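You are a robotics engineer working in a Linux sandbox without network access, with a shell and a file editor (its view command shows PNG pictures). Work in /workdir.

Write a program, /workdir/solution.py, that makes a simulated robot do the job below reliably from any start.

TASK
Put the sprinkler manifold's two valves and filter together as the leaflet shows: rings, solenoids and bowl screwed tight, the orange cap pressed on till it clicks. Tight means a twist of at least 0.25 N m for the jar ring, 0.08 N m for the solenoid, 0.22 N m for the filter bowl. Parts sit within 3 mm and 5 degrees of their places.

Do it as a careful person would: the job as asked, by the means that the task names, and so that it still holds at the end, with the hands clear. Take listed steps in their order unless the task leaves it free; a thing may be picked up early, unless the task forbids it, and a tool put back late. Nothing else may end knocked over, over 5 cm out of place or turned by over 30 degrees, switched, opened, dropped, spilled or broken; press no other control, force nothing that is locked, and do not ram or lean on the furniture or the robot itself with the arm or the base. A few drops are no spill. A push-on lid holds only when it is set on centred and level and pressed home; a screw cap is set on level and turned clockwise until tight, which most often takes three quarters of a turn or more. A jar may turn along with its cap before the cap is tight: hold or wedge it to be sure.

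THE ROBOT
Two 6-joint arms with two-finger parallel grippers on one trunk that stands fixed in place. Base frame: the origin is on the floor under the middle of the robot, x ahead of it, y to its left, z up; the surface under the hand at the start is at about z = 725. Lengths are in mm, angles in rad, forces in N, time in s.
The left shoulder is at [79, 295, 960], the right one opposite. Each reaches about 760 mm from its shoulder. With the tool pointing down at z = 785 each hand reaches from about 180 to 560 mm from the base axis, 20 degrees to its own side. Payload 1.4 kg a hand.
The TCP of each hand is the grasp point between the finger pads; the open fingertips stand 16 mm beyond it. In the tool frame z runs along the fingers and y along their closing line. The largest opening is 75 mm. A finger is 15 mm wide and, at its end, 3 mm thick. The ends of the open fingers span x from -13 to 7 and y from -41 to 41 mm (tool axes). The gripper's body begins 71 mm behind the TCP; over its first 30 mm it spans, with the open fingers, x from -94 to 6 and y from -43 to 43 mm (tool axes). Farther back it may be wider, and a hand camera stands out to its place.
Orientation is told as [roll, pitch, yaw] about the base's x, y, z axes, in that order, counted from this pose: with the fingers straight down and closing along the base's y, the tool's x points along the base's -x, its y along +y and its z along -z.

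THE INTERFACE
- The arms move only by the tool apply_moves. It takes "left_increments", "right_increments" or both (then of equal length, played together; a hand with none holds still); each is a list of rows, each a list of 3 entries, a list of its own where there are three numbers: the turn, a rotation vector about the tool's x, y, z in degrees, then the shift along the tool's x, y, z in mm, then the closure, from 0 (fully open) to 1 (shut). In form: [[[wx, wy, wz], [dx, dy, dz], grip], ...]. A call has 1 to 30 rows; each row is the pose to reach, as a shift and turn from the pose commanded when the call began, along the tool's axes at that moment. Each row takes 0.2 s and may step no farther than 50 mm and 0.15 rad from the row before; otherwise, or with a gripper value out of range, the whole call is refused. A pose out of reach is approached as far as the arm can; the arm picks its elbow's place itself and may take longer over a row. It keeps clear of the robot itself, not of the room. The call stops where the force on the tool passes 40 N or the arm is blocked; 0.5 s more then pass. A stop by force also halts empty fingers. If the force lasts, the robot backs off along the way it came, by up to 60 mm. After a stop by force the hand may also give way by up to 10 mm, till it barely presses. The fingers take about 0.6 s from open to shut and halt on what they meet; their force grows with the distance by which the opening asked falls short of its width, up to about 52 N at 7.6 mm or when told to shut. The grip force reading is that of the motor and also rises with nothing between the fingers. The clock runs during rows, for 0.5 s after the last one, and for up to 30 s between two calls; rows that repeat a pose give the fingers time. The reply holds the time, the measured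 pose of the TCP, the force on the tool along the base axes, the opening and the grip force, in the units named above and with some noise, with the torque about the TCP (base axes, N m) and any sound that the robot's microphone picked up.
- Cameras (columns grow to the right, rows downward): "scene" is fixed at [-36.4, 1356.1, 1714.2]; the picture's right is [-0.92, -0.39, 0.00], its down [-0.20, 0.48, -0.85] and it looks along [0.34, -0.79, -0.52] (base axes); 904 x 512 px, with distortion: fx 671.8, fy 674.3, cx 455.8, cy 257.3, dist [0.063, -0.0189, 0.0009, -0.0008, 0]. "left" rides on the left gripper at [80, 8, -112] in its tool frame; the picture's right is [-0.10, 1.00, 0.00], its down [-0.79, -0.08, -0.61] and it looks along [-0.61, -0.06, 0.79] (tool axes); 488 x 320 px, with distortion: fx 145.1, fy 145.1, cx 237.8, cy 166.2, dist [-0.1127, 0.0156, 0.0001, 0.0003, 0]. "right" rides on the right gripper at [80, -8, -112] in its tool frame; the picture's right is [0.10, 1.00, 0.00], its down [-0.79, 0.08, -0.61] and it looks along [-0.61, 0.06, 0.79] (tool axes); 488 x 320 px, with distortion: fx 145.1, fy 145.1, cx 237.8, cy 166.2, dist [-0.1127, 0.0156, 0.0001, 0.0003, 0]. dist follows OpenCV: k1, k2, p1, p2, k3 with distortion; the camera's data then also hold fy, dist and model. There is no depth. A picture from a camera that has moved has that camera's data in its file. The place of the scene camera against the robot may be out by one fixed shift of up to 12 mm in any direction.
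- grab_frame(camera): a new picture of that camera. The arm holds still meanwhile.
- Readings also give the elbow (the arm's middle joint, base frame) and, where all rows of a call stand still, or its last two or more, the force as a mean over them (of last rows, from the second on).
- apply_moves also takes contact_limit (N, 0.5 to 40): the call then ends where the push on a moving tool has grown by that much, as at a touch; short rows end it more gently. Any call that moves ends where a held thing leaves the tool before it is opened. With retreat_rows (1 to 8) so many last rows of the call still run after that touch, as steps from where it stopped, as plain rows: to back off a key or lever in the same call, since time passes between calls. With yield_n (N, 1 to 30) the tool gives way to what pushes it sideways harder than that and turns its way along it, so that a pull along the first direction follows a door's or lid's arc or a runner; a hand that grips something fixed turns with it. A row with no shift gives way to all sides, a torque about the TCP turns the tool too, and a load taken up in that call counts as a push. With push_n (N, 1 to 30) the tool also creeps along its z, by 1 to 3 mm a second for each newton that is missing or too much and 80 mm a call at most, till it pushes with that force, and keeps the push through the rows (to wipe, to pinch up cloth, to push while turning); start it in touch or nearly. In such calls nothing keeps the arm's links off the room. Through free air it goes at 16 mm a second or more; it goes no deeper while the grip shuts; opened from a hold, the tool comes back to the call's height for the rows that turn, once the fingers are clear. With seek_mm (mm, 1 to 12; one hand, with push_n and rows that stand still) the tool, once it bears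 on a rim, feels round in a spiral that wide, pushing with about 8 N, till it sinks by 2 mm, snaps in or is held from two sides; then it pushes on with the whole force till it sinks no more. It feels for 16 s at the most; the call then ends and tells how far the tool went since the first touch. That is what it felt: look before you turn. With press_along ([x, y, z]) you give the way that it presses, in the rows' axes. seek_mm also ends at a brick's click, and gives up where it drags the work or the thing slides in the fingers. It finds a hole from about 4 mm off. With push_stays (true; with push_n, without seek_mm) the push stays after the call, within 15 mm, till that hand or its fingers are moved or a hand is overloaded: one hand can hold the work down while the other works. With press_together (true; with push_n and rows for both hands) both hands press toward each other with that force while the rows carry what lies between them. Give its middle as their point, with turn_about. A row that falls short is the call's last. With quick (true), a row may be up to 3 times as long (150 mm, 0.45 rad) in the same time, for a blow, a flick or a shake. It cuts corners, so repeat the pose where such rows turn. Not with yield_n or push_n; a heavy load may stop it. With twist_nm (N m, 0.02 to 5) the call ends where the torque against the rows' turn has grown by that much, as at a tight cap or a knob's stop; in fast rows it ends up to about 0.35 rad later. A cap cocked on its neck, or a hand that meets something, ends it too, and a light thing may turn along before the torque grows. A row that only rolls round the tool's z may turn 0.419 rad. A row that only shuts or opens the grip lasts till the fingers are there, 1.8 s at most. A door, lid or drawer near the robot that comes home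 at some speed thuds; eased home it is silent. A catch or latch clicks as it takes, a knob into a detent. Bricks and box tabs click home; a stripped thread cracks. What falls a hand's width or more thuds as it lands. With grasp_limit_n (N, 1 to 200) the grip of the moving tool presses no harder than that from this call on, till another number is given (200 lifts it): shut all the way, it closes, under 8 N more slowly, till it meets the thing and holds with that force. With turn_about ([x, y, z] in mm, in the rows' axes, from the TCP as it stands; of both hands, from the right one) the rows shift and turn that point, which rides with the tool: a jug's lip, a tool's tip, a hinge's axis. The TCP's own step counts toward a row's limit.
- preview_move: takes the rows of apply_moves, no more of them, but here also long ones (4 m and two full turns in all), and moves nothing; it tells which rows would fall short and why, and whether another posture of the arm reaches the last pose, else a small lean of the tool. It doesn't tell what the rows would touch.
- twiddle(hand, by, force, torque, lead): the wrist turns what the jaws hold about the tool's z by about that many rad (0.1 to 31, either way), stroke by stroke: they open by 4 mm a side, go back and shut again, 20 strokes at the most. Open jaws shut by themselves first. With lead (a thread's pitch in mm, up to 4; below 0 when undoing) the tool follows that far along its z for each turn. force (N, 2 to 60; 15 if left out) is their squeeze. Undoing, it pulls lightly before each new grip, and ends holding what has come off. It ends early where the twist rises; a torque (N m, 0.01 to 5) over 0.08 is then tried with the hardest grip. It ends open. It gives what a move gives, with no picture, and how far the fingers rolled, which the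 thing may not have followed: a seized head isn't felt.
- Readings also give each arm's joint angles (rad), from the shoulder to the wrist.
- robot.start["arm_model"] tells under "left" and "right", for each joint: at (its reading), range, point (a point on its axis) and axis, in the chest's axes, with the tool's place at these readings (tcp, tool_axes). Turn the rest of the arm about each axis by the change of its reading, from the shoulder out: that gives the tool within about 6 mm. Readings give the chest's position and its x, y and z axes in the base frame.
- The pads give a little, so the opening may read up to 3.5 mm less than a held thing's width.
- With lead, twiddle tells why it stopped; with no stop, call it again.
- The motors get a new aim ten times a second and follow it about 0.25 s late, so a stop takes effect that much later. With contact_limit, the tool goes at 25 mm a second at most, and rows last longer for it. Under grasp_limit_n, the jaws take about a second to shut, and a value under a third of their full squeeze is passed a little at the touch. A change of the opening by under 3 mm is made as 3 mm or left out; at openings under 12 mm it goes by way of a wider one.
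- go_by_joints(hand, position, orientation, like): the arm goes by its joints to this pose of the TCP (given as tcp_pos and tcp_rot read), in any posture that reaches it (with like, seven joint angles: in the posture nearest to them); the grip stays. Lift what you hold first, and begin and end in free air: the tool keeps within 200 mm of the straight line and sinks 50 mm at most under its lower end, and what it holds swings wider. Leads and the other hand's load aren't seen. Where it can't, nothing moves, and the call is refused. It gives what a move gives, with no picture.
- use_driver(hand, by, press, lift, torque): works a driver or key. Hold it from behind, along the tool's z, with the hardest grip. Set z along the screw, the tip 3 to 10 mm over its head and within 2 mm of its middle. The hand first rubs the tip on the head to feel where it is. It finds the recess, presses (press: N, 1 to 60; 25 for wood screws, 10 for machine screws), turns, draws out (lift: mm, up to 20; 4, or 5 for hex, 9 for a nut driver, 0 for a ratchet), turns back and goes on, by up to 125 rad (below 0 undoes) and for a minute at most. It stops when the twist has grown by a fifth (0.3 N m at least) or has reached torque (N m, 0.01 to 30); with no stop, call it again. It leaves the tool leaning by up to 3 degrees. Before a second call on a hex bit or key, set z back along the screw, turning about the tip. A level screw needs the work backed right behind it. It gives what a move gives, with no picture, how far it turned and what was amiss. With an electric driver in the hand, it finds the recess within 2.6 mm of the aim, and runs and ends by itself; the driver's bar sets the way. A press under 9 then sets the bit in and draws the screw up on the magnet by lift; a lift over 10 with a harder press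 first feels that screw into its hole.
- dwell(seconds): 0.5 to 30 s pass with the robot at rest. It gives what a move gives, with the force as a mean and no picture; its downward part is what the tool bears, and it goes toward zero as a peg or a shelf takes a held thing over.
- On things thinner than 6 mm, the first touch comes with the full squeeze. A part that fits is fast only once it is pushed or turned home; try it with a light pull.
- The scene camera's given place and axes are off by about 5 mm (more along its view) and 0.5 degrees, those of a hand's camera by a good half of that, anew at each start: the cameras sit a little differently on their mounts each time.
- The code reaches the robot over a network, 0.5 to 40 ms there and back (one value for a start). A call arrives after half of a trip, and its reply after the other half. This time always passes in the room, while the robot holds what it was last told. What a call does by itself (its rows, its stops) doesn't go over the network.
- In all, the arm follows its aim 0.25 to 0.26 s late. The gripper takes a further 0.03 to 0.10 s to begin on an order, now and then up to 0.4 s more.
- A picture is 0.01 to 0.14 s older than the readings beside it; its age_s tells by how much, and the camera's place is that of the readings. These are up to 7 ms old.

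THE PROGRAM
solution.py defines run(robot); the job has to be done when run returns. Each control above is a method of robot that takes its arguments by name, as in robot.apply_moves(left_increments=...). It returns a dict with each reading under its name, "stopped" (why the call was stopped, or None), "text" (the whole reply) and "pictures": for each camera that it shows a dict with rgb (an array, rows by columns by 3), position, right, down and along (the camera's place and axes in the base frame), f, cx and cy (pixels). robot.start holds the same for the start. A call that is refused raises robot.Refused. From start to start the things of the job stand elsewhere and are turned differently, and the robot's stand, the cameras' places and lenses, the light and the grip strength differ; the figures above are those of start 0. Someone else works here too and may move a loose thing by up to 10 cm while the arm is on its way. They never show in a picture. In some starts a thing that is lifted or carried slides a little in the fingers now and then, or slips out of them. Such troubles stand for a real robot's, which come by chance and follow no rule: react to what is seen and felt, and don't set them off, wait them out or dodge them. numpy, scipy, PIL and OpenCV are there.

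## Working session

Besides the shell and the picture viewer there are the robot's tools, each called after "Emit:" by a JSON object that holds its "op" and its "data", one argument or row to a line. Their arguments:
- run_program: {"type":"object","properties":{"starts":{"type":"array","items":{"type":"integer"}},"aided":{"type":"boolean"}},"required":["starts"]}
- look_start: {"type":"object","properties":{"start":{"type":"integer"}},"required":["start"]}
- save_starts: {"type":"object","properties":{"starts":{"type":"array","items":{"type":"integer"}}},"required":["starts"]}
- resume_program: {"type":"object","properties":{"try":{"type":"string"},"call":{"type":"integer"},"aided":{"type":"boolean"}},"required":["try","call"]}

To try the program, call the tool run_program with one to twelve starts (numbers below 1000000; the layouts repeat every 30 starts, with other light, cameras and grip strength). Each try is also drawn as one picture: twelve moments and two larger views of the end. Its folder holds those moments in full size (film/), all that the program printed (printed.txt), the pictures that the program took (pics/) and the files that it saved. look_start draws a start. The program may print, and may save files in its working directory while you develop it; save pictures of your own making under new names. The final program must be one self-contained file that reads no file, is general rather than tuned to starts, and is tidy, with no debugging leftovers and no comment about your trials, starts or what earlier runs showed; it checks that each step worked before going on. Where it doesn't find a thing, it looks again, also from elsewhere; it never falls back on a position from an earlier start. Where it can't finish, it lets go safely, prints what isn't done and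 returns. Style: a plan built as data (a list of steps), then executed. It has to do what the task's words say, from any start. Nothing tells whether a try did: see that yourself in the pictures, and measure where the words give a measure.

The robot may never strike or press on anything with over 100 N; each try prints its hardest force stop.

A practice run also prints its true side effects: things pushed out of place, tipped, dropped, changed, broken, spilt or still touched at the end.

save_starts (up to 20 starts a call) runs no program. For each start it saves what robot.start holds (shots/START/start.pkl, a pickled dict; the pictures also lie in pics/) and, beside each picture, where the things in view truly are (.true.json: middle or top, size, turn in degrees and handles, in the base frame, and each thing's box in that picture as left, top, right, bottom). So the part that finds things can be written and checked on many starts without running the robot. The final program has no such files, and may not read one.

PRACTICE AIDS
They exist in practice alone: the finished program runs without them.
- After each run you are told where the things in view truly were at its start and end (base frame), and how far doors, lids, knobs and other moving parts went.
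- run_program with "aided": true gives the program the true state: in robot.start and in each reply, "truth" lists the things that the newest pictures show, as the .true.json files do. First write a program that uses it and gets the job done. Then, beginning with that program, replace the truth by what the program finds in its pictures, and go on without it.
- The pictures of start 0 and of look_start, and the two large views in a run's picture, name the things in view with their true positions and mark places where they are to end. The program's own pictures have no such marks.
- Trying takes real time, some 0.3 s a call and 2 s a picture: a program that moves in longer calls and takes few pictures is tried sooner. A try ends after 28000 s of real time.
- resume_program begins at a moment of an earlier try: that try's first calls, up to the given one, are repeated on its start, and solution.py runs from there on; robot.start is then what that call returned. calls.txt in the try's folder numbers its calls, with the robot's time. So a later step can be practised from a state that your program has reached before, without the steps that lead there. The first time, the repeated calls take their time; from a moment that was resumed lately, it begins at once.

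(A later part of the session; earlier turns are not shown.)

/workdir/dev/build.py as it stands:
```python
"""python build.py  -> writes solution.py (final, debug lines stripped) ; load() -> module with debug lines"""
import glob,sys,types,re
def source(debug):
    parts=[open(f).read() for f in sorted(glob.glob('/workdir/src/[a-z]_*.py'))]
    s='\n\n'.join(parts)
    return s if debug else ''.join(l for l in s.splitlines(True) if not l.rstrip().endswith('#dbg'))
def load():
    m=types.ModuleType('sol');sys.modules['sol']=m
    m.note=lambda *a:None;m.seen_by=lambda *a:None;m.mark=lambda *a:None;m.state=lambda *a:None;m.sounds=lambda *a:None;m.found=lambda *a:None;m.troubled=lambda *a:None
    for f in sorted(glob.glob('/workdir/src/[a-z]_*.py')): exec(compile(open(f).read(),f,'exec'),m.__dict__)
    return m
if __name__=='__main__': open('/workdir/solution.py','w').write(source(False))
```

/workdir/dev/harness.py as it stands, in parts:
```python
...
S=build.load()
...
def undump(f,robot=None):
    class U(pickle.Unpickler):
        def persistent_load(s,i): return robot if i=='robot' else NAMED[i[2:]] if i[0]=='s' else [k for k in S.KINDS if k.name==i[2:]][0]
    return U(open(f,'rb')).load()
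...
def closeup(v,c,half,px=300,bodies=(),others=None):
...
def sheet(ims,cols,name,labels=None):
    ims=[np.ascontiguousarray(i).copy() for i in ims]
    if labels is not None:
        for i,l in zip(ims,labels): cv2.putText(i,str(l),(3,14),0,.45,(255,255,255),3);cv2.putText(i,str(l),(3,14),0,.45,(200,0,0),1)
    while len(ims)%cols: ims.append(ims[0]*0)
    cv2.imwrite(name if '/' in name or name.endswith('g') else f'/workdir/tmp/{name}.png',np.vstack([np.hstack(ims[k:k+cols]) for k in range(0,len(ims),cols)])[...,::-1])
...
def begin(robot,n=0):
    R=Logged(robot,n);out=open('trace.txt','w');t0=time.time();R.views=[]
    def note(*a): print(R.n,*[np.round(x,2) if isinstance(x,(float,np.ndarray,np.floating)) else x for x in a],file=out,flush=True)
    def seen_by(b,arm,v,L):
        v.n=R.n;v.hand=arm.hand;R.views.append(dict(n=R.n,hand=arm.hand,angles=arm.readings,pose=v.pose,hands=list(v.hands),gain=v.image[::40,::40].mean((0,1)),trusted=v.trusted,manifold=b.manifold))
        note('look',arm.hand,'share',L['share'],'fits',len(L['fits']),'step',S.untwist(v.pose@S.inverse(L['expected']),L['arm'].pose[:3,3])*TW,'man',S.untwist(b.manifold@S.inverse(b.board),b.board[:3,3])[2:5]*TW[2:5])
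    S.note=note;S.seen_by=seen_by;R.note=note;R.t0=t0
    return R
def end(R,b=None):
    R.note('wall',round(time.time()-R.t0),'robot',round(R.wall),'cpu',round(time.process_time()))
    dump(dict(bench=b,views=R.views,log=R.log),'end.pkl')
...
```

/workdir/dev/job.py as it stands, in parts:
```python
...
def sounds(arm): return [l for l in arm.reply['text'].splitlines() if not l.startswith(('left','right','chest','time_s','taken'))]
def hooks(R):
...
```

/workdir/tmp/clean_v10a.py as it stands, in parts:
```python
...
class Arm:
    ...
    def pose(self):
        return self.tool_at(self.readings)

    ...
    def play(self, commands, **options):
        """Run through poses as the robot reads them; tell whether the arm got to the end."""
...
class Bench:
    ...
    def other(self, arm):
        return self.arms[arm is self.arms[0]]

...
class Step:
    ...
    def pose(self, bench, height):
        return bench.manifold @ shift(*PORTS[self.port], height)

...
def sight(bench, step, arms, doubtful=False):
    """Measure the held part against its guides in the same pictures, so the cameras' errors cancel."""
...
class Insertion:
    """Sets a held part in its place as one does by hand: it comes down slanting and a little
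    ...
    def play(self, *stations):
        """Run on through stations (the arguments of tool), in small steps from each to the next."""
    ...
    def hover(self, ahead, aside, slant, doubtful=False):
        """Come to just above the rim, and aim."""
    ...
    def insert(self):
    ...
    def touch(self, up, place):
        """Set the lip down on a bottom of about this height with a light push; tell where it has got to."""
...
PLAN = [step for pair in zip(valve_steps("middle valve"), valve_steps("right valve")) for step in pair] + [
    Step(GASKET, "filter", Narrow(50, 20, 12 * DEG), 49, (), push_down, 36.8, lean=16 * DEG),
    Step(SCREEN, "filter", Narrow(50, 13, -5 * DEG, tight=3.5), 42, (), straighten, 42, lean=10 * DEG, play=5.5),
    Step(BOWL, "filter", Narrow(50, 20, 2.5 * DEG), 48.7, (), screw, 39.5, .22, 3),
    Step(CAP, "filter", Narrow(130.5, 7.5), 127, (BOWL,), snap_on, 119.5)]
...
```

```bash
cd /workdir/dev; cat > t99.py <<'EOF'
from harness import *
import sys
for s in sys.argv[1:]:
    e=undump(f'/workdir/runs/{s}/end.pkl');L=e['log']
    for i,l in enumerate(L):
        if 'seek_mm' in l['args']:
            h='left' if 'left_increments' in l['args'] else 'right'
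            print('==',s,h,np.round(l['args']['press_along'],2))
            for m in L[i-2:i+5]:
                if m['call']=='grab_frame': continue
                print('  ',m['n'],m['call'][:5],round(m['time_s'],1),np.array(m[h+'_tcp_pos']),np.degrees(m[h+'_tcp_rot']).round(1),'F',np.array(m[h+'_wrist_force']),'op',m[h+'_opening'],np.array(m[h+'_joint angles']),'SNAP' if 'snap' in m['text'] else '')
EOF
python t99.py 033_start5 033_start7 033_start143 033_start100 033_start53 033_start17 033_start3 033_start12
```

```text
== 033_start5 left [0.63 0.01 0.78]
   193 apply 361.0 [630.7 140.9 883.3] [ -0.8 -38.7 -19.1] F [ 1.6 -0.2  1.4] op 22.7 [ 0.26  0.9   0.    1.02  0.55  1.51 -0.06] 
   194 apply 361.9 [630.7 140.3 880.9] [ -0.8 -38.8 -19.1] F [ 2.1 -0.4  1.3] op 22.7 [ 0.26  0.9   0.    1.03  0.54  1.51 -0.06] 
   195 apply 380.0 [627.7 140.5 865.7] [  0.5 -46.4 -20. ] F [ 4.3 -1.2  4. ] op 22.7 [ 0.26  0.79  0.    1.35  0.19  1.52 -0.06] 
   196 apply 381.8 [626.6 140.2 864.3] [  0.4 -46.2 -20. ] F [ 6.9 -1.   6.5] op 22.7 [ 0.26  0.79  0.    1.35  0.19  1.52 -0.06] 
   197 apply 383.3 [626.8 140.7 862.5] [  0.4 -45.8 -19.9] F [ 0.5  0.3 10.8] op 22.7 [ 0.26  0.8   0.    1.35  0.2   1.52 -0.06] 
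   198 apply 384.8 [626.6 140.8 860.1] [  0.5 -46.4 -20. ] F [ 2.3 -0.2 15.3] op 22.7 [ 0.26  0.79  0.    1.37  0.17  1.52 -0.06] SNAP
   199 apply 386.7 [627.5 138.9 864.6] [  0.4 -46.2 -20. ] F [ 4.9 -1.5 -1. ] op 22.7 [ 0.27  0.8   0.    1.34  0.2   1.52 -0.06] 
== 033_start5 left [0.57 0.01 0.82]
   249 apply 475.6 [632.  136.3 887.3] [ -0.9 -33.4 -19.5] F [-8.5  3.6 -0.8] op 22.7 [ 0.27  1.04  0.    0.69  0.83  1.51 -0.06] 
   250 apply 476.5 [635.7 135.1 887.1] [ -1.  -34.6 -19.6] F [ 7.6 -1.1  3.2] op 22.7 [ 0.27  1.04  0.    0.71  0.79  1.51 -0.06] 
   251 apply 493.2 [635.  139.2 884.3] [ -2.6 -36.9 -19. ] F [-7.9  1.2  3.2] op 22.5 [ 0.25  0.96  0.    0.87  0.66  1.48 -0.07] 
   252 apply 494.4 [629.8 140.5 886.7] [ -2.8 -34.9 -18.9] F [-8.3  1.6 -2.3] op 22.5 [ 0.25  0.98  0.    0.83  0.73  1.48 -0.07] 
   253 apply 495.5 [631.  135.7 886. ] [ -1.5 -33.  -19.6] F [-7.5  4.4  2.6] op 22.5 [ 0.27  1.06  0.    0.67  0.84  1.5  -0.07] 
== 033_start5 left [0.56 0.01 0.83]
   259 apply 503.4 [632.9 137.6 885.7] [ -1.  -33.5 -19.7] F [ 6.2 -1.2  5.5] op 22.5 [ 0.26  1.04  0.    0.69  0.82  1.51 -0.07] 
   260 apply 504.4 [635.9 137.2 885.2] [ -0.9 -34.3 -19.7] F [10.3 -3.8  7.2] op 22.5 [ 0.26  1.04  0.    0.7   0.8   1.51 -0.07] 
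   261 apply 517.5 [649.2 135.2 899.3] [ -0.1 -35.  -20.6] F [-5.3  1.9 15.8] op 22.3 [ 0.26  1.25  0.    0.26  1.03  1.51 -0.08] 
== 033_start7 right [0.99 0.   0.16]
   207 apply 419.7 [573.3 131.1 887.5] [ -1.  -81.   41.8] F [-0.4  0.6  1.9] op 23.0 [ 0.69  0.95  0.    1.48 -0.7   1.55 -0.01] 
   208 apply 420.6 [572.9 131.2 883.7] [ -1.  -81.1  41.8] F [0.9 0.  2. ] op 23.0 [ 0.7   0.95  0.    1.49 -0.71  1.55 -0.01] 
   209 apply 439.1 [573.  136.9 861.5] [-180.   -86.6 -140.1] F [-1.8 -1.1 10.8] op 22.7 [ 0.71  1.12  0.    1.5  -1.11  1.58  0.  ] 
   210 apply 441.2 [573.  136.6 859.1] [ 179.7  -86.7 -139.6] F [ 3.6  2.8 11.5] op 22.7 [ 0.71  1.13  0.    1.5  -1.11  1.58  0.  ] SNAP
   211 apply 442.8 [573.7 137.3 860.7] [ 176.9  -86.6 -136.8] F [-4.3 -4.7 10.5] op 22.7 [ 0.71  1.13  0.    1.5  -1.11  1.58  0.  ] 
   212 apply 443.5 [573.9 137.4 860.4] [ 177.2  -86.5 -137.2] F [-7.4 -6.5 12.5] op 22.7 [ 0.71  1.13  0.    1.49 -1.11  1.58  0.  ] 
   213 apply 444.4 [572.7 139.1 858.5] [-176.   -87.1 -143.4] F [-4.1 -3.6  9.4] op 37.8 [ 0.71  1.13  0.    1.49 -1.1   1.57 -0.  ] 
== 033_start143 right [-0.82  0.04  0.58]
   189 apply 359.7 [584.5 -22.3 879.6] [ -4.1  54.6 -93.1] F [-6.8 -0.4  0.1] op 22.9 [0.22 1.26 0.   0.67 0.96 0.64 1.93] 
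   190 apply 360.6 [584.  -21.9 876.9] [ -3.9  54.7 -92.9] F [ 0.2 -0.6  1.6] op 22.9 [0.22 1.26 0.   0.69 0.94 0.64 1.93] 
   191 apply 379.1 [581.9 -22.7 862.7] [  4.7  61.  -85.3] F [10.4  4.5  8.4] op 22.9 [0.21 1.21 0.   0.92 0.63 0.55 1.96] 
   192 apply 381.1 [583.3 -23.2 860.4] [  4.6  60.2 -85.8] F [ 8.2  4.6 14. ] op 23.0 [0.21 1.21 0.   0.92 0.63 0.56 1.96] 
   193 apply 383.0 [582.9 -23.9 857. ] [  3.9  59.9 -86.8] F [ 2.6  4.4 18.3] op 22.9 [0.21 1.21 0.   0.94 0.62 0.57 1.97] 
   194 apply 384.9 [582.6 -24.1 855.3] [  4.   60.1 -86.8] F [ 0.   3.8 24.3] op 23.0 [0.21 1.21 0.   0.94 0.61 0.56 1.97] 
   195 apply 386.8 [581.8 -24.2 850.7] [  3.2  60.  -87.5] F [ 4.1  2.2 26.2] op 22.9 [0.21 1.22 0.   0.95 0.6  0.56 1.97] 
== 033_start100 left [ 0.89 -0.03  0.46]
   207 apply 406.3 [568.3  86.  892.3] [  3.7 -62.4 -26.3] F [-1.7  0.7  1.9] op 22.9 [ 0.41  0.53  0.    1.9  -0.38  1.59 -0.03] 
   208 apply 407.3 [567.7  86.3 888.8] [  3.7 -62.3 -26.3] F [0.7 0.2 2.1] op 22.9 [ 0.41  0.53  0.    1.9  -0.39  1.59 -0.03] 
   209 apply 425.4 [567.   88.1 874.9] [  5.2 -71.7 -28.7] F [ 7.3 -1.4  3.9] op 22.9 [ 0.4   0.59  0.    2.06 -0.76  1.56 -0.03] 
   210 apply 427.3 [565.1  88.4 872.3] [  5.6 -71.7 -28.7] F [ 4.4 -2.  10.7] op 22.9 [ 0.4   0.59  0.    2.07 -0.78  1.57 -0.03] 
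   211 apply 429.2 [565.8  90.2 870.7] [  5.4 -71.3 -28.3] F [-1.   0.2 14.2] op 22.9 [ 0.4   0.59  0.    2.07 -0.77  1.57 -0.03] 
   212 apply 431.1 [564.3  89.8 867.5] [  5.4 -70.8 -28.5] F [-4.5  1.5 19.9] op 22.9 [ 0.4   0.6   0.    2.07 -0.76  1.57 -0.03] 
   213 apply 432.9 [563.5  91.5 860.6] [  5.  -69.9 -28.1] F [-5.   1.3 22.5] op 22.9 [ 0.39  0.61  0.    2.07 -0.76  1.57 -0.03] 
== 033_start53 right [-0.82  0.04  0.58]
   196 apply 370.6 [583.8 -22.  878.6] [ -4.2  54.6 -92.9] F [ 7.3  1.1 -2.4] op 23.0 [0.22 1.27 0.   0.65 0.98 0.64 1.93] 
   197 apply 371.5 [584.8 -21.7 878. ] [ -3.7  54.6 -92.5] F [-8.1 -2.1  0.5] op 23.0 [0.22 1.27 0.   0.65 0.97 0.64 1.93] 
   198 apply 390.2 [583.3 -17.7 862.2] [ -2.1  59.8 -91.6] F [-6.8 -3.1  8.8] op 23.0 [0.22 1.24 0.   0.84 0.73 0.56 1.98] 
   199 apply 392.1 [583.3 -18.  860.6] [ -2.7  59.8 -92.1] F [-1.7 -2.6 13.7] op 23.0 [0.22 1.25 0.   0.83 0.73 0.56 1.98] 
   200 apply 394.1 [583.1 -18.  859.3] [ -1.6  59.6 -91.5] F [ 4.4 -2.2 17.8] op 23.0 [0.22 1.24 0.   0.86 0.7  0.56 1.99] 
   201 apply 396.0 [583.4 -18.7 857.2] [ -2.7  59.3 -92.5] F [-1.6 -1.9 22.7] op 23.0 [0.22 1.25 0.   0.84 0.72 0.57 1.99] 
   202 apply 397.9 [582.5 -18.8 853.5] [ -4.7  58.8 -94.1] F [-5.4 -3.9 26.5] op 23.0 [0.22 1.26 0.   0.82 0.75 0.57 1.98] 
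== 033_start17 right [0.62 0.02 0.78]
   222 apply 410.6 [580.6 -19.4 887.9] [ -1.3 -38.8  33.4] F [3.  1.8 1.5] op 23.1 [ 0.49  0.89  0.    1.02  0.56  1.53 -0.07] 
   223 apply 411.5 [580.  -19.1 885.2] [ -1.3 -38.7  33.4] F [ 0.  -1.   1.2] op 23.1 [ 0.49  0.89  0.    1.03  0.55  1.54 -0.07] 
   224 apply 414.2 [580.7 -19.  872.8] [ -1.4 -39.2  33.4] F [-4.9 -2.8  1.6] op 23.1 [ 0.49  0.89  0.    1.08  0.49  1.54 -0.07] 
   225 apply 415.8 [580.7 -19.7 871.5] [ -1.4 -39.4  33.4] F [4.1 1.4 6.2] op 23.1 [ 0.49  0.89  0.    1.1   0.47  1.54 -0.07] 
   226 apply 417.3 [579.8 -19.3 869.2] [ -1.4 -39.   33.5] F [-1.7 -0.8  9.7] op 23.1 [ 0.49  0.89  0.    1.09  0.48  1.54 -0.07] SNAP
   227 apply 418.9 [580.7 -18.4 871.5] [ -1.6 -39.2  33.8] F [-9.4 -4.7 -0.1] op 23.1 [ 0.49  0.89  0.    1.08  0.48  1.54 -0.07] 
   228 apply 419.6 [580.8 -18.3 871.5] [ -1.6 -39.2  33.8] F [-4.6 -2.6  0.7] op 23.0 [ 0.49  0.89  0.    1.08  0.48  1.54 -0.07] 
== 033_start3 right [0.88 0.   0.48]
   209 apply 399.4 [570.2  32.2 887.9] [ -0.6 -61.2  32.9] F [2.6 1.  2.1] op 23.0 [ 0.58  0.72  0.    1.56 -0.21  1.59  0.  ] 
   210 apply 400.4 [570.3  32.2 886.5] [ -0.6 -61.3  32.9] F [ 1.  -0.6  1.8] op 23.0 [ 0.58  0.73  0.    1.56 -0.22  1.59  0.  ] 
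   211 apply 412.4 [572.3  35.3 872.2] [ -3.  -70.6  33.7] F [ 0.5 -0.8  1.1] op 23.0 [ 0.6   0.76  0.    1.72 -0.57  1.63  0.  ] SNAP
   212 apply 414.4 [571.8  34.9 870.7] [ -3.5 -70.7  34.2] F [2.  0.7 4.3] op 23.0 [ 0.59  0.77  0.    1.72 -0.58  1.63  0.  ] 
   213 apply 416.3 [572.   35.3 869.3] [ -3.8 -70.3  34.7] F [-7.6 -5.5  9.5] op 23.0 [ 0.59  0.77  0.    1.72 -0.57  1.63 -0.  ] 
   214 apply 418.2 [572.   34.3 866.9] [ -3.2 -70.4  33.9] F [-9.7 -6.4 14. ] op 23.0 [ 0.59  0.78  0.    1.72 -0.58  1.63  0.  ] 
   215 apply 420.1 [570.7  34.8 864.6] [ -3.3 -70.4  34. ] F [-8.4 -7.1 16.8] op 23.0 [ 0.6   0.78  0.    1.73 -0.59  1.63  0.  ] 
== 033_start12 left [ 0.76 -0.02  0.65]
   205 apply 393.9 [576.   87.7 887.9] [  1.7 -49.7 -22.4] F [-0.4  1.   2.1] op 22.9 [0.4  0.61 0.   1.61 0.06 1.61 0.01] 
   206 apply 394.9 [576.6  87.2 883.8] [  1.7 -49.6 -22.5] F [0.6 0.8 1.1] op 22.9 [0.4  0.62 0.   1.61 0.05 1.61 0.01] 
   207 apply 408.8 [581.1  88.5 870.7] [  2.  -57.8 -21.9] F [-1.   0.6  1.9] op 22.9 [ 0.4   0.62  0.    1.78 -0.26  1.62  0.01] SNAP
   208 apply 410.5 [579.6  88.9 868.6] [  2.2 -57.5 -22.1] F [-6.3  1.8  6.2] op 22.9 [ 0.4   0.62  0.    1.79 -0.26  1.62  0.01] 
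   209 apply 412.2 [579.2  89.2 867. ] [  2.3 -57.  -22.2] F [-6.9  2.7 12.2] op 22.9 [ 0.4   0.62  0.    1.78 -0.25  1.62  0.01] 
   210 apply 413.9 [578.8  89.8 865.1] [  2.4 -57.1 -22.2] F [-14.3   5.   17.5] op 22.9 [ 0.4   0.62  0.    1.79 -0.26  1.62  0.01] 
   211 apply 415.7 [579.3  89.3 862.8] [  2.5 -57.  -22.2] F [-13.6   4.6  23.4] op 22.9 [ 0.4   0.63  0.    1.78 -0.27  1.62  0.01] 
```

View /workdir/runs/033_start5/film.png

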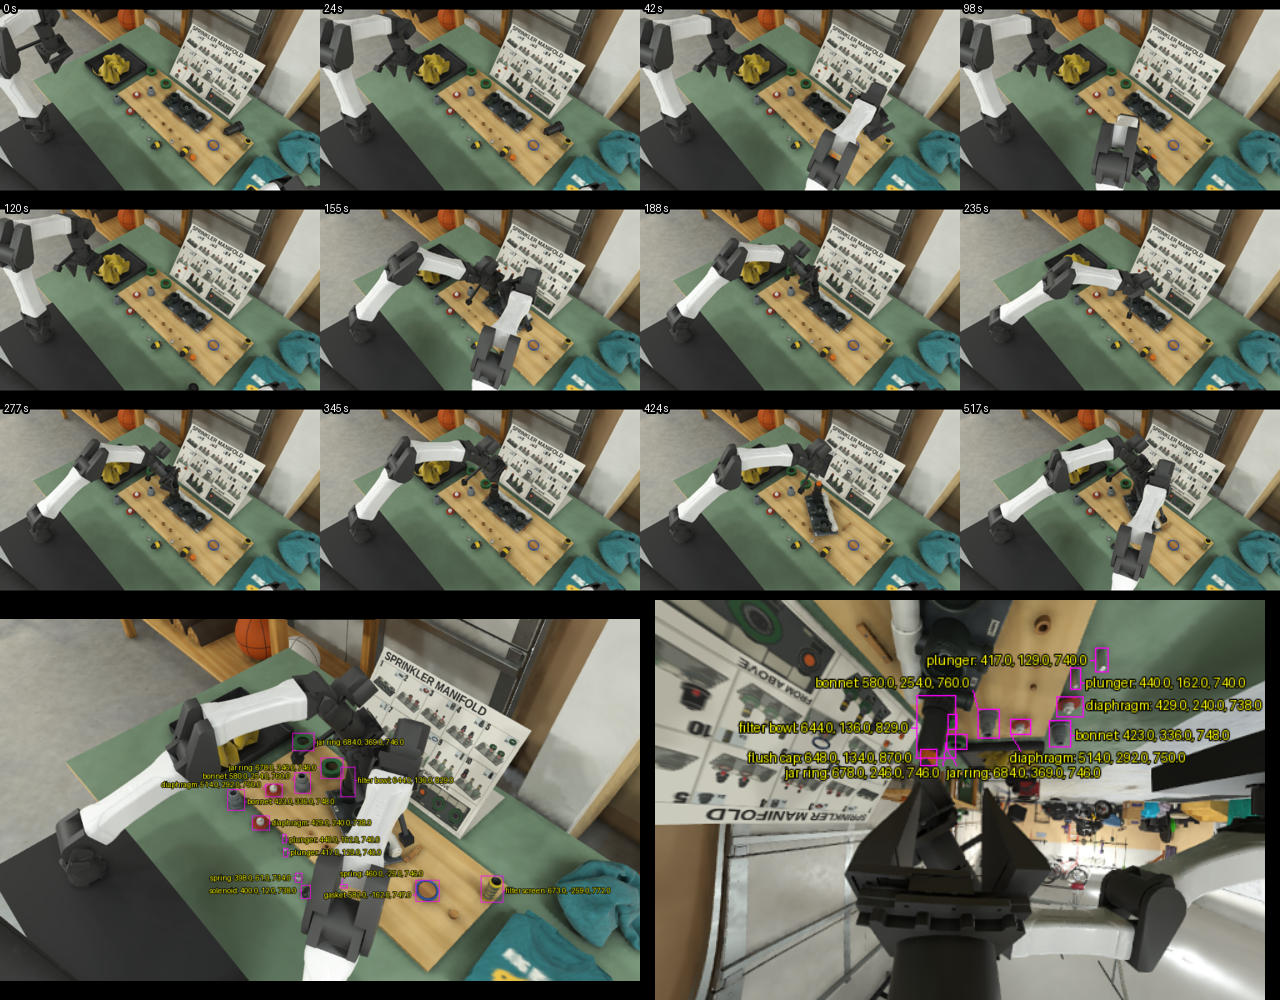

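```bash
cd /workdir; for s in 143 5 100; do ls runs/033_start$s/cases | grep hold | tail -4; grep -E "held err|entry" runs/033_start$s/trace.txt | tail -6; done; grep -E "^ *(180|181|182|183|184|185|186|187|188|189) " runs/033_start143/calls.txt runs/033_start5/calls.txt | cut -c1-150; sed -n 100,114p src/c_model.py
```

```text
0067_hold.pkl
0072_hold.pkl
0181_hold.pkl
0187_hold.pkl
67 held err [-0.48  0.38 -0.64] tilt 2 2
72 held err [ 0.23 -0.48  0.05] tilt 2 3
75 entry [-1.94 -1.92 53.77 -1.92 -1.69] lag [ 1.08 -0.02  1.61]
181 held err [1.   4.72 0.61] tilt 1 2
187 held err [1.86 1.18 0.32] tilt 0 2
189 entry [  0.36  -0.26 134.96   0.51  -0.11] lag [-1.27 -1.19  0.53]
0189_hold.pkl
0242_hold.pkl
0248_hold.pkl
0255_hold.pkl
193 entry [ -0.19   1.31 134.51   0.07   0.06] lag [ 1.28 -2.26 -1.12]
242 held err [-2.35 -0.35 10.11] tilt 1 1
248 held err [-2.79  0.01 11.25] tilt 0 3
249 entry [  0.09  -0.09 135.45   0.02   0.12] lag [-1.04 -3.62 -0.1 ]
255 held err [-3.07 -0.12  8.76] tilt 1 3
259 entry [ -0.01  -2.2  133.97  -0.02   0.36] lag [0.   1.67 1.87]
0074_hold.pkl
0177_hold.pkl
0198_hold.pkl
0204_hold.pkl
74 held err [ 0.01  0.52 -0.1 ] tilt 2 1
78 entry [-3.61  0.06 54.05 -2.57  0.44] lag [ 2.31 -0.52  0.89]
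177 held err [-0.01  0.45  3.45] tilt 90 90
198 held err [ 2.26 -0.41 -0.2 ] tilt 0 1
204 held err [ 1.67 -1.04  0.23] tilt 0 1
207 entry [  0.17   0.24 134.38  -0.12   0.01] lag [-0.34 -1.73 -1.04]
runs/033_start143/calls.txt:180 350.3 s grab_frame
runs/033_start143/calls.txt:181 350.4 s grab_frame
runs/033_start143/calls.txt:182 351.6 s apply_moves
runs/033_start143/calls.txt:183 353.6 s apply_moves
runs/033_start143/calls.txt:184 355.5 s apply_moves
runs/033_start143/calls.txt:185 356.4 s apply_moves
runs/033_start143/calls.txt:186 356.4 s grab_frame
runs/033_start143/calls.txt:187 356.5 s grab_frame
runs/033_start143/calls.txt:188 357.8 s apply_moves
runs/033_start143/calls.txt:189 359.7 s apply_moves
runs/033_start5/calls.txt:180 341.1 s apply_moves
runs/033_start5/calls.txt:181 345.5 s apply_moves
runs/033_start5/calls.txt:182 349.6 s apply_moves
runs/033_start5/calls.txt:183 349.6 s grab_frame
runs/033_start5/calls.txt:184 349.7 s grab_frame
runs/033_start5/calls.txt:185 351.0 s apply_moves
runs/033_start5/calls.txt:186 352.9 s apply_moves
runs/033_start5/calls.txt:187 353.8 s apply_moves
runs/033_start5/calls.txt:188 353.8 s grab_frame
runs/033_start5/calls.txt:189 353.9 s grab_frame
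SOLENOID = Kind("solenoid", 2, Lathe([
    (0, 6, HOLE), (4.4, 6), (4.4, 0, BLACK), (7.4, 0), (7.4, 8.5), (12.55, 8.5),
    (12.55, 20.4, YELLOW), (12.55, 37, BLACK), (12.55, 46), (0, 46)], 32), ((12.55, 8.5, 46),), 25)
GASKET = Kind("gasket", 1, Lathe([
    (20.5, 0, BLUE), (25.1, 0), (25.1, 3.8), (20.5, 3.8), (20.5, 0)]), (), 15, True, True)
SCREEN = Kind("filter screen", 1, Lathe([
    (9.9, 0, YELLOW), (12.65, 0), (12.65, 7), (12.3, 7, MESH), (12.3, 63, YELLOW), (12.65, 63),
    (12.65, 70), (9.9, 70, BLACK), (9.9, 0)], 32, 8), ((12.65, 0, 70),), 30, True, outline=.1)
BOWL = Kind("filter bowl", 1, Lathe([
    (0, 70, HOLE), (16, 70), (16, 15), (21, 15), (21, 0, BLACK), (24.1, 0), (24.1, 17.8), (18.9, 17.8),
    (18.9, 78), (15, 80), (7.5, 80), (7.5, 91), (0, 91)], 40, 8), ((18.9, 17.8, 78),), 40)
CAP = Kind("orange cap", 1, Lathe([
    (0, 12, RUST), (8, 12), (8, 0, ORANGE), (11.8, 0), (11.8, 15), (0, 15)], 32),
    ((11.8, 0, 15),), 35)
KINDS = [RING, DIAPHRAGM, CAP, GASKET, BONNET, BOWL, SOLENOID, SCREEN, SPRING, PLUNGER]     # the plainest first
```

```bash
cd /workdir; grep -E "^ *(204) " runs/033_start100/calls.txt; cat > dev/e34.py <<'EOF'
from job import *
CASES={356.5:'143/cases/0187',353.9:'5/cases/0189',401.:'100/cases/0204'}
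def run(robot):
    R=begin(robot);t=robot.start['time_s'];f='/workdir/runs/033_start'+CASES[min(CASES,key=lambda k:abs(k-t))]+'_hold.pkl'
    c=undump(f,R);R.n=c['n'];R.g=c['g'];hooks(R);b=c['b'];step=S.PLAN[15];D=S.DEG
    arm=[a for a in b.arms if a.part][0];I=S.Insertion(b,step,arm,arm.aim);I.arms=[arm,b.other(arm)]
    say=S.note;S.note=lambda *a:None;S.state=lambda *a:None;S.mark=lambda *a:None;S.seen_by=lambda *a:None
    def err():
        S.sight(b,step,I.arms);T={x['name']:x for x in R.truth if 'centre' in x};m=arm.part.middle-I.point
        e=m-(np.array(T['flush cap']['centre'])-T['filter bowl']['centre']) if 'flush cap' in T and 'filter bowl' in T else np.zeros(3)
        return np.array([e@I.forward,e@I.across]),T.get('flush cap',{}).get('tilt'),T.get('filter bowl',{}).get('tilt')
    try:
        I.hover(0,0,0);say('err',*err())
        for k,o in enumerate([(0,0),(1,0),(-1,0),(0,1),(0,-1),(2,0),(-2,0),(0,2),(0,-2),(1.3,1.3),(-1.3,1.3),(-1.3,-1.3),(1.3,-1.3),(3,0),(-3,0),(0,0)]):
            r=I.touch(0,o);say('TRY',o,r,'tilt',np.degrees((arm.pose@arm.hold)[:2,2]),*sounds(arm))
            if 'snap' in arm.reply['text']: return
            if k%4==3: I.play((6,*o));say('err',*err())
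    except Exception: say('CRASH',traceback.format_exc())
    finally: R.views=[];end(R,b)
EOF
cat > solution.py <<'EOF'
import sys; sys.path.insert(0,'/workdir/dev')
from e34 import run
EOF
```

```text
204 401.2 s grab_frame
```

Emit:
{"op": "resume_program", "data": {
  "try": "033_start143",
  "call": 187,
  "aided": true
}}

```text
start 143: the program ran to its end; ended at 468 s after 78 calls; force stops 0; side effects: irr cap is still touched; picture: runs/034_start143/film.png
truly, at the start (base frame, mm): diaphragm middle [377.0, 197.0, 738.0], turned -35.0 degrees; spring middle [412.0, -58.0, 746.0], turned -140.0 degrees; bonnet middle [461.0, 188.0, 760.0], turned 90.0 degrees; plunger middle [482.0, -192.0, 752.0], turned -143.0 degrees; diaphragm middle [361.0, 115.0, 738.0], turned -100.0 degrees; spring middle [370.0, -60.0, 734.0], turned -122.0 degrees; bonnet middle [530.0, 104.0, 760.0], turned -90.0 degrees; plunger middle [372.0, 14.0, 740.0], turned 115.0 degrees; gasket middle [532.0, -312.0, 747.0], turned -90.0 degrees; filter screen middle [560.0, -401.0, 772.0], turned -89.0 degrees; jar ring middle [615.0, 187.0, 746.0], turned 38.0 degrees; solenoid middle [414.0, -115.0, 750.0], turned 42.0 degrees; jar ring middle [628.0, 96.0, 746.0], turned -90.0 degrees; solenoid middle [371.0, -367.0, 738.0], turned 89.0 degrees; filter bowl middle [623.0, -378.0, 759.0], turned 49.0 degrees; flush cap middle [386.0, -309.0, 737.0], turned -88.0 degrees
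truly, at the end (base frame, mm): diaphragm middle [377.0, 197.0, 738.0], turned -35.0 degrees; spring middle [412.0, -58.0, 746.0], turned -140.0 degrees; bonnet middle [461.0, 188.0, 760.0], turned 90.0 degrees; plunger middle [482.0, -192.0, 752.0], turned -143.0 degrees; diaphragm middle [361.0, 115.0, 738.0], turned -100.0 degrees; spring middle [370.0, -60.0, 734.0], turned -122.0 degrees; bonnet middle [530.0, 104.0, 760.0], turned -90.0 degrees; plunger middle [372.0, 14.0, 740.0], turned 115.0 degrees; gasket middle [532.0, -312.0, 747.0], turned -90.0 degrees; filter screen middle [560.0, -401.0, 772.0], turned -89.0 degrees; jar ring middle [615.0, 187.0, 746.0], turned 38.0 degrees; solenoid middle [414.0, -116.0, 750.0], turned 42.0 degrees; jar ring middle [628.0, 96.0, 746.0], turned -90.0 degrees; solenoid middle [371.0, -367.0, 738.0], turned 89.0 degrees; filter bowl middle [579.0, -15.0, 822.0], turned -156.0 degrees; flush cap middle [581.0, -18.0, 879.0], turned 127.0 degrees
```

```bash
cd /workdir; cat runs/034_start143/trace.txt | cut -c1-200
```

```text
196 err [ 2.56 -1.35] 1 0
200 TRY (0, 0) [ 0.16 -1.55 -5.78] tilt [-1.    0.28]
203 TRY (1, 0) [ 0.09 -0.57 -9.8 ] tilt [0.03 1.55]
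207 TRY (-1, 0) [-0.29 -0.35 -2.64] tilt [-0.87 -0.39]
211 TRY (0, 1) [-0.04 -0.7  -9.89] tilt [-0.44  1.18]
214 err [2.14 0.19] 1 0
218 TRY (0, -1) [ 0.08 -1.68 -1.4 ] tilt [-0.32 -0.58]
222 TRY (2, 0) [ 2.13 -1.26 -1.58] tilt [-0.3  -0.18]
226 TRY (-2, 0) [-2.09 -1.   -1.47] tilt [-0.66 -0.26]
230 TRY (0, 2) [-0.    1.18 -1.91] tilt [-0.64 -0.39]
233 err [3.25 0.3 ] 1 0
236 TRY (0, -2) [ 0.32 -2.48 -2.02] tilt [-0.5  -0.28]
239 TRY (1.3, 1.3) [  0.59  -0.5  -10.55] tilt [-0.37  1.69]
242 TRY (-1.3, 1.3) [-0.7  -0.66 -3.62] tilt [-1.    0.35]
245 TRY (-1.3, -1.3) [-0.4  -1.82 -3.77] tilt [0.02 0.15]
248 err [ 2.6 -0.5] 1 0
252 TRY (1.3, -1.3) [ 1.56 -2.71 -1.55] tilt [-0.11 -0.04]
255 TRY (3, 0) [ 3.37  0.35 -3.74] tilt [0.31 0.46]
258 TRY (-3, 0) [-3.27 -1.61 -1.7 ] tilt [-0.41 -0.22]
262 TRY (0, 0) [ 0.47 -1.21 -2.01] tilt [-0.28 -0.29]
265 err [2.93 0.59] 1 0
265 wall 256 robot 251 cpu 4
```

```bash
cd /workdir; grep -E "^(15[0-9]|16[0-9]) " runs/033_start7/trace.txt | grep -v look | cut -c1-200; echo; grep -E "^(21[5-9]|22[0-9]|23[0-5]) " runs/033_start104/trace.txt | grep -v look| cut -c1-200; echo; grep -E "^([6-9][0-9]) " runs/033_start17/trace.txt | cut -c1-200; echo; awk '$1>=191' runs/033_start143/trace.txt | cut -c1-200
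```

```text
153 examine filter bowl (39,85,84.0) t1 q0.32 sh0.40 e1.10 TRUE t0 err(0.7,-0.6,-2.0)
153 STEP filter bowl filter [ 0.27  0.77 38.48] 0
153 BEGIN 1 orange cap filter t 0
159 examine orange cap (-119,-336,-0.3) t90 q0.71 sh0.37 e1.00 TRUE t90 err(0.8,0.8,-0.3)
159 STEP orange cap filter [450.    90.01  -7.8 ] 0
159 plan orange cap [('right', -70, 6.6, [-0.0, -1.0, 0.0, 290.0, 10.5, 736.8]), ('left', 70, 4.0, [-0.0, -0.0, 1.0, 558.6, 133.2, 864.0])]
162 reach orange cap (-120,-336,-0.3) t90 q0.00 sh0.28 e1.00 rival0.0 d1.3 TRUE t90 err(-0.5,1.0,-0.3)
162 TROUBLE orange cap Missed('the orange cap has moved') reach_for<grasp<take<bring
166 examine orange cap (-119,-336,-0.3) t90 q0.72 sh0.39 e1.00 TRUE t90 err(0.8,0.8,-0.3)
166 STEP orange cap filter [449.17  90.01  -7.83] 0
166 plan orange cap [('right', 120, 14.8, [0.7, 0.7, 0.0, 404.7, -182.3, 748.8]), ('right', 80, 5.2, [-0.0, -0.0, 1.0, 559.0, 132.2, 864.0])]
169 reach orange cap (-120,-338,-0.3) t90 q0.60 sh0.31 e1.00 rival1.0 d2.1 TRUE t90 err(-0.2,-1.1,-0.3)
169 refit orange cap 3 [ 0.13  0.01  0.01 -0.81 -0.33  0.54] 0.35

222 examine orange cap (-228,-69,-0.2) t90 q0.63 sh0.26 e1.00 TRUE t180 err(-1.1,-0.6,4.8)
222 STEP orange cap filter [308.9   90.01  -7.72] 0
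222 plan orange cap [('left', 70, 4.0, [-0.0, 0.0, 1.0, 611.3, 26.0, 864.0])]
227 reach orange cap (-228,-69,-0.2) t90 q0.14 sh0.10 e1.00 rival10.4 d0.5 TRUE t180 err(-0.6,-0.7,4.8)
227 TROUBLE orange cap Missed('the orange cap has moved') reach_for<grasp<take<bring
232 examine orange cap (-226,-67,-3.9) t180 q0.75 sh0.44 e1.00 TRUE t180 err(1.3,1.4,1.1)
232 STEP orange cap filter [306.13 180.01 -11.42] 0
232 plan orange cap [('left', -130, 7.2, [-0.0, -1.0, 0.0, 282.0, 157.5, 736.8]), ('left', 60, 3.4, [-0.0, 0.0, 1.0, 611.7, 26.0, 864.0])]

60 miss [ 0.22 -0.13 -0.07  1.12 -0.74  1.01]
61 miss [-0.11 -0.29  0.05  0.09  0.43 -0.44]
62 shut 38.1 37.8 35.9
63 look right share 0.59 fits 1 step [ 0.02  0.23  0.22 -0.    0.79 -0.12] man [-0.02  0.44  0.56]
67 look right share 0.51 fits 1 step [ 0.1  -0.01  0.65  0.69 -0.25 -0.57] man [0.03 0.23 0.29]
68 look left share 0.5 fits 1 step [-0.18  0.04  0.18 -0.53  1.1   1.45] man [0.03 0.22 0.18]
68 guide [-0.36 -0.89 -1.49]
68 guide [-0.14  1.25 -2.16]
68 hold [-31. -33. -32. -33. -33. -33. -33.]  [ 0.32  0.35  0.34 -0.82]
68 held err [ 0.18  1.13 17.98] tilt 3 0
69 miss [-0.87  0.39 -0.4  -2.54 -3.42 -8.7 ]
70 miss [-0.81  0.57 -0.03 -1.78 -4.64 -8.37]
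71 miss [-1.    0.93  0.11 -2.43 -3.81 -8.31]
72 miss [-1.24  1.31  0.16 -5.69 -5.52 -8.14]
72 put back the hand is held back
77 look right share 0.6 fits 1 step [ 0.08  0.04  0.06  0.02 -0.29  0.1 ] man [0.04 0.23 0.18]
77 hold [-25. -33. -31. -33. -31. -31. -32.]  [ 0.01 -0.03  0.24 -0.03]
77 held err [ 1.17 -0.41 17.89] tilt 1 3
81 TROUBLE filter bowl Trouble('the hand is held back') home_in<home_in<hover<insert<put_in<bring<bring
83 look right share 0.73 fits 1 step [ 0.06 -0.23  0.37 -0.1   1.34  0.44] man [0.04 0.23 0.18]
85 look right share 0.52 fits 1 step [ 0.13 -0.29 -0.08  0.6   0.27 -0.19] man [-0.19  0.27  1.93]
85 examine filter bowl (-60,-310,45.0) t1 q0.51 sh0.39 e0.85 TRUE t0 err(-0.3,0.1,0.0)
85 STEP filter bowl filter [410.29   0.77  -0.46] 0
85 plan filter bowl [('right', 35, 34.4, [-0.0, 0.0, 1.0, 572.5, -20.2, 785.7])]
88 look right share 0.65 fits 1 step [-0.1  -0.22 -0.13  0.8  -1.73  0.06] man [-0.9   0.79  2.09]
88 reach filter bowl (-60,-310,45.4) t1 q0.44 sh0.39 e0.80 rival1.1 d0.7 TRUE t0 err(0.1,-0.3,0.4)
88 refit filter bowl 3 [-0.06 -0.02 -0.    0.02 -0.03  0.06] 0.39
89 miss [ 0.21 -0.1   0.19  1.1  -0.39 -1.12]
90 miss [ 0.21 -0.11  0.08 -0.78  0.19 -0.4 ]
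91 shut 38.2 37.8 35.2
92 look right share 0.64 fits 1 step [ 0.29 -0.12  0.3   0.97  0.33 -0.42] man [-0.9   0.79  2.09]
96 look right share 0.48 fits 1 step [-0.11 -0.    0.16  1.53 -1.2  -0.45] man [ 0.4   0.07 -0.23]
97 look left share 0.53 fits 1 step [-0.1   0.   -0.07  0.98  0.31  1.66] man [ 0.28 -0.11 -0.36]
97 guide [-0.3  -0.8  -0.95]
97 guide [-0.48  0.35 -0.97]
97 hold [ -7. -14. -14. -13. -13. -13. -14.]  [ 0.06 -1.04  0.16 -0.3 ]
97 held err [ 0.25 -0.03 -0.32] tilt 2 2
98 miss [ 0.53 -0.39  0.08  3.47  2.24  4.24]
99 miss [ 0.13  0.09  0.24 -0.77  0.16 -1.99]

 [14.   14.  ]]
 [ 8.87 14.  ]]
191 sought [ -2.76   0.22 119.61  -4.06  -6.42] lag [0. 0. 0.] the right tool went since the first touch: [-3.6, -0.9, 2.1]
192 press 5 [ 1.55 -0.49 -2.4 ] []
193 press 10 [ 1.24 -1.21 -5.8 ] []
194 press 15 [ 0.89 -1.43 -7.42] []
195 press 20 [  0.11  -1.54 -12.07] []
196 press 25 [ -0.06  -2.05 -15.09] []
197 stopped right stopped in row 6 (right hand): the force on the tool passed its limit at 40 N (the reading
197 press 30 [2.21 1.25 1.81] ['stops so far: 1, the hardest at 40 N', 'stopped in row 6 (right hand): the force on the tool passed its limit at 40 N (the readings are from after the stop); the comman
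202 look right share 0.56 fits 1 step [ 0.28 -0.08 -0.02 -0.53 -0.37 -0.72] man [0.29 0.89 1.27]
203 look left share 0.47 fits 1 step [ 0.03  0.05  0.04  0.78  0.77 -0.32] man [ 0.53 -0.42 -0.16]
203 examine orange cap (40,85,127.6) t1 q0.68 sh0.39 e1.10 TRUE t0 err(0.9,-0.6,-0.4)
203 STEP orange cap filter [  1.37   0.85 120.13] 0
207 wall 956 robot 765 cpu 54
```

```bash
cd /workdir; grep -E "^(4[5-9]|5[0-9]) " runs/033_start17/trace.txt | cut -c1-200; cd dev; cat > t100.py <<'EOF'
from harness import *
ims=[]
for f in ['0068_hold','0077_hold','0097_hold']:
    c=undump(f'../runs/033_start17/cases/{f}.pkl')
    for v in c['views']: ims.append(closeup(v,c['part'].middle,75,330,[c['part'].body]))
sheet(ims,5,'/workdir/tmp/a.jpg')
EOF
python t100.py
```

```text
48 look right share 0.74 fits 1 step [ 0.13 -1.13 -0.05  0.75  0.24 -0.97] man [-0.07  0.23  0.75]
48 hold [ -6. -11. -11. -11. -12. -11. -11.]  [-0.36  0.72 -0.17 -0.05]
48 held err [-1.28  0.14 -0.69] tilt 2 2
54 look right share 0.61 fits 1 step [ 0.12 -0.24  0.33 -0.18  1.71  1.32] man [-0.08  0.27  0.68]
56 look right share 0.52 fits 1 step [0.2  0.06 0.09 0.74 0.91 0.41] man [-0.09  0.39  0.67]
56 examine filter bowl (-81,-302,44.8) t0 q0.47 sh0.40 e1.00 TRUE t0 err(0.3,0.3,-0.2)
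56 STEP filter bowl filter [406.78   0.    -0.72] 0
56 plan filter bowl [('right', 45, 36.9, [-0.0, 0.0, 1.0, 572.5, -21.4, 785.7])]
59 look right share 0.56 fits 1 step [0.15 0.09 0.13 0.4  0.45 0.86] man [0.01 0.44 0.54]
59 reach filter bowl (-79,-302,44.8) t0 q0.54 sh0.40 e1.00 rival0.9 d1.3 TRUE t0 err(1.6,0.1,-0.2)
59 refit filter bowl 3 [-0.25 -0.6  -0.    0.05 -0.03  0.14] 0.41
```

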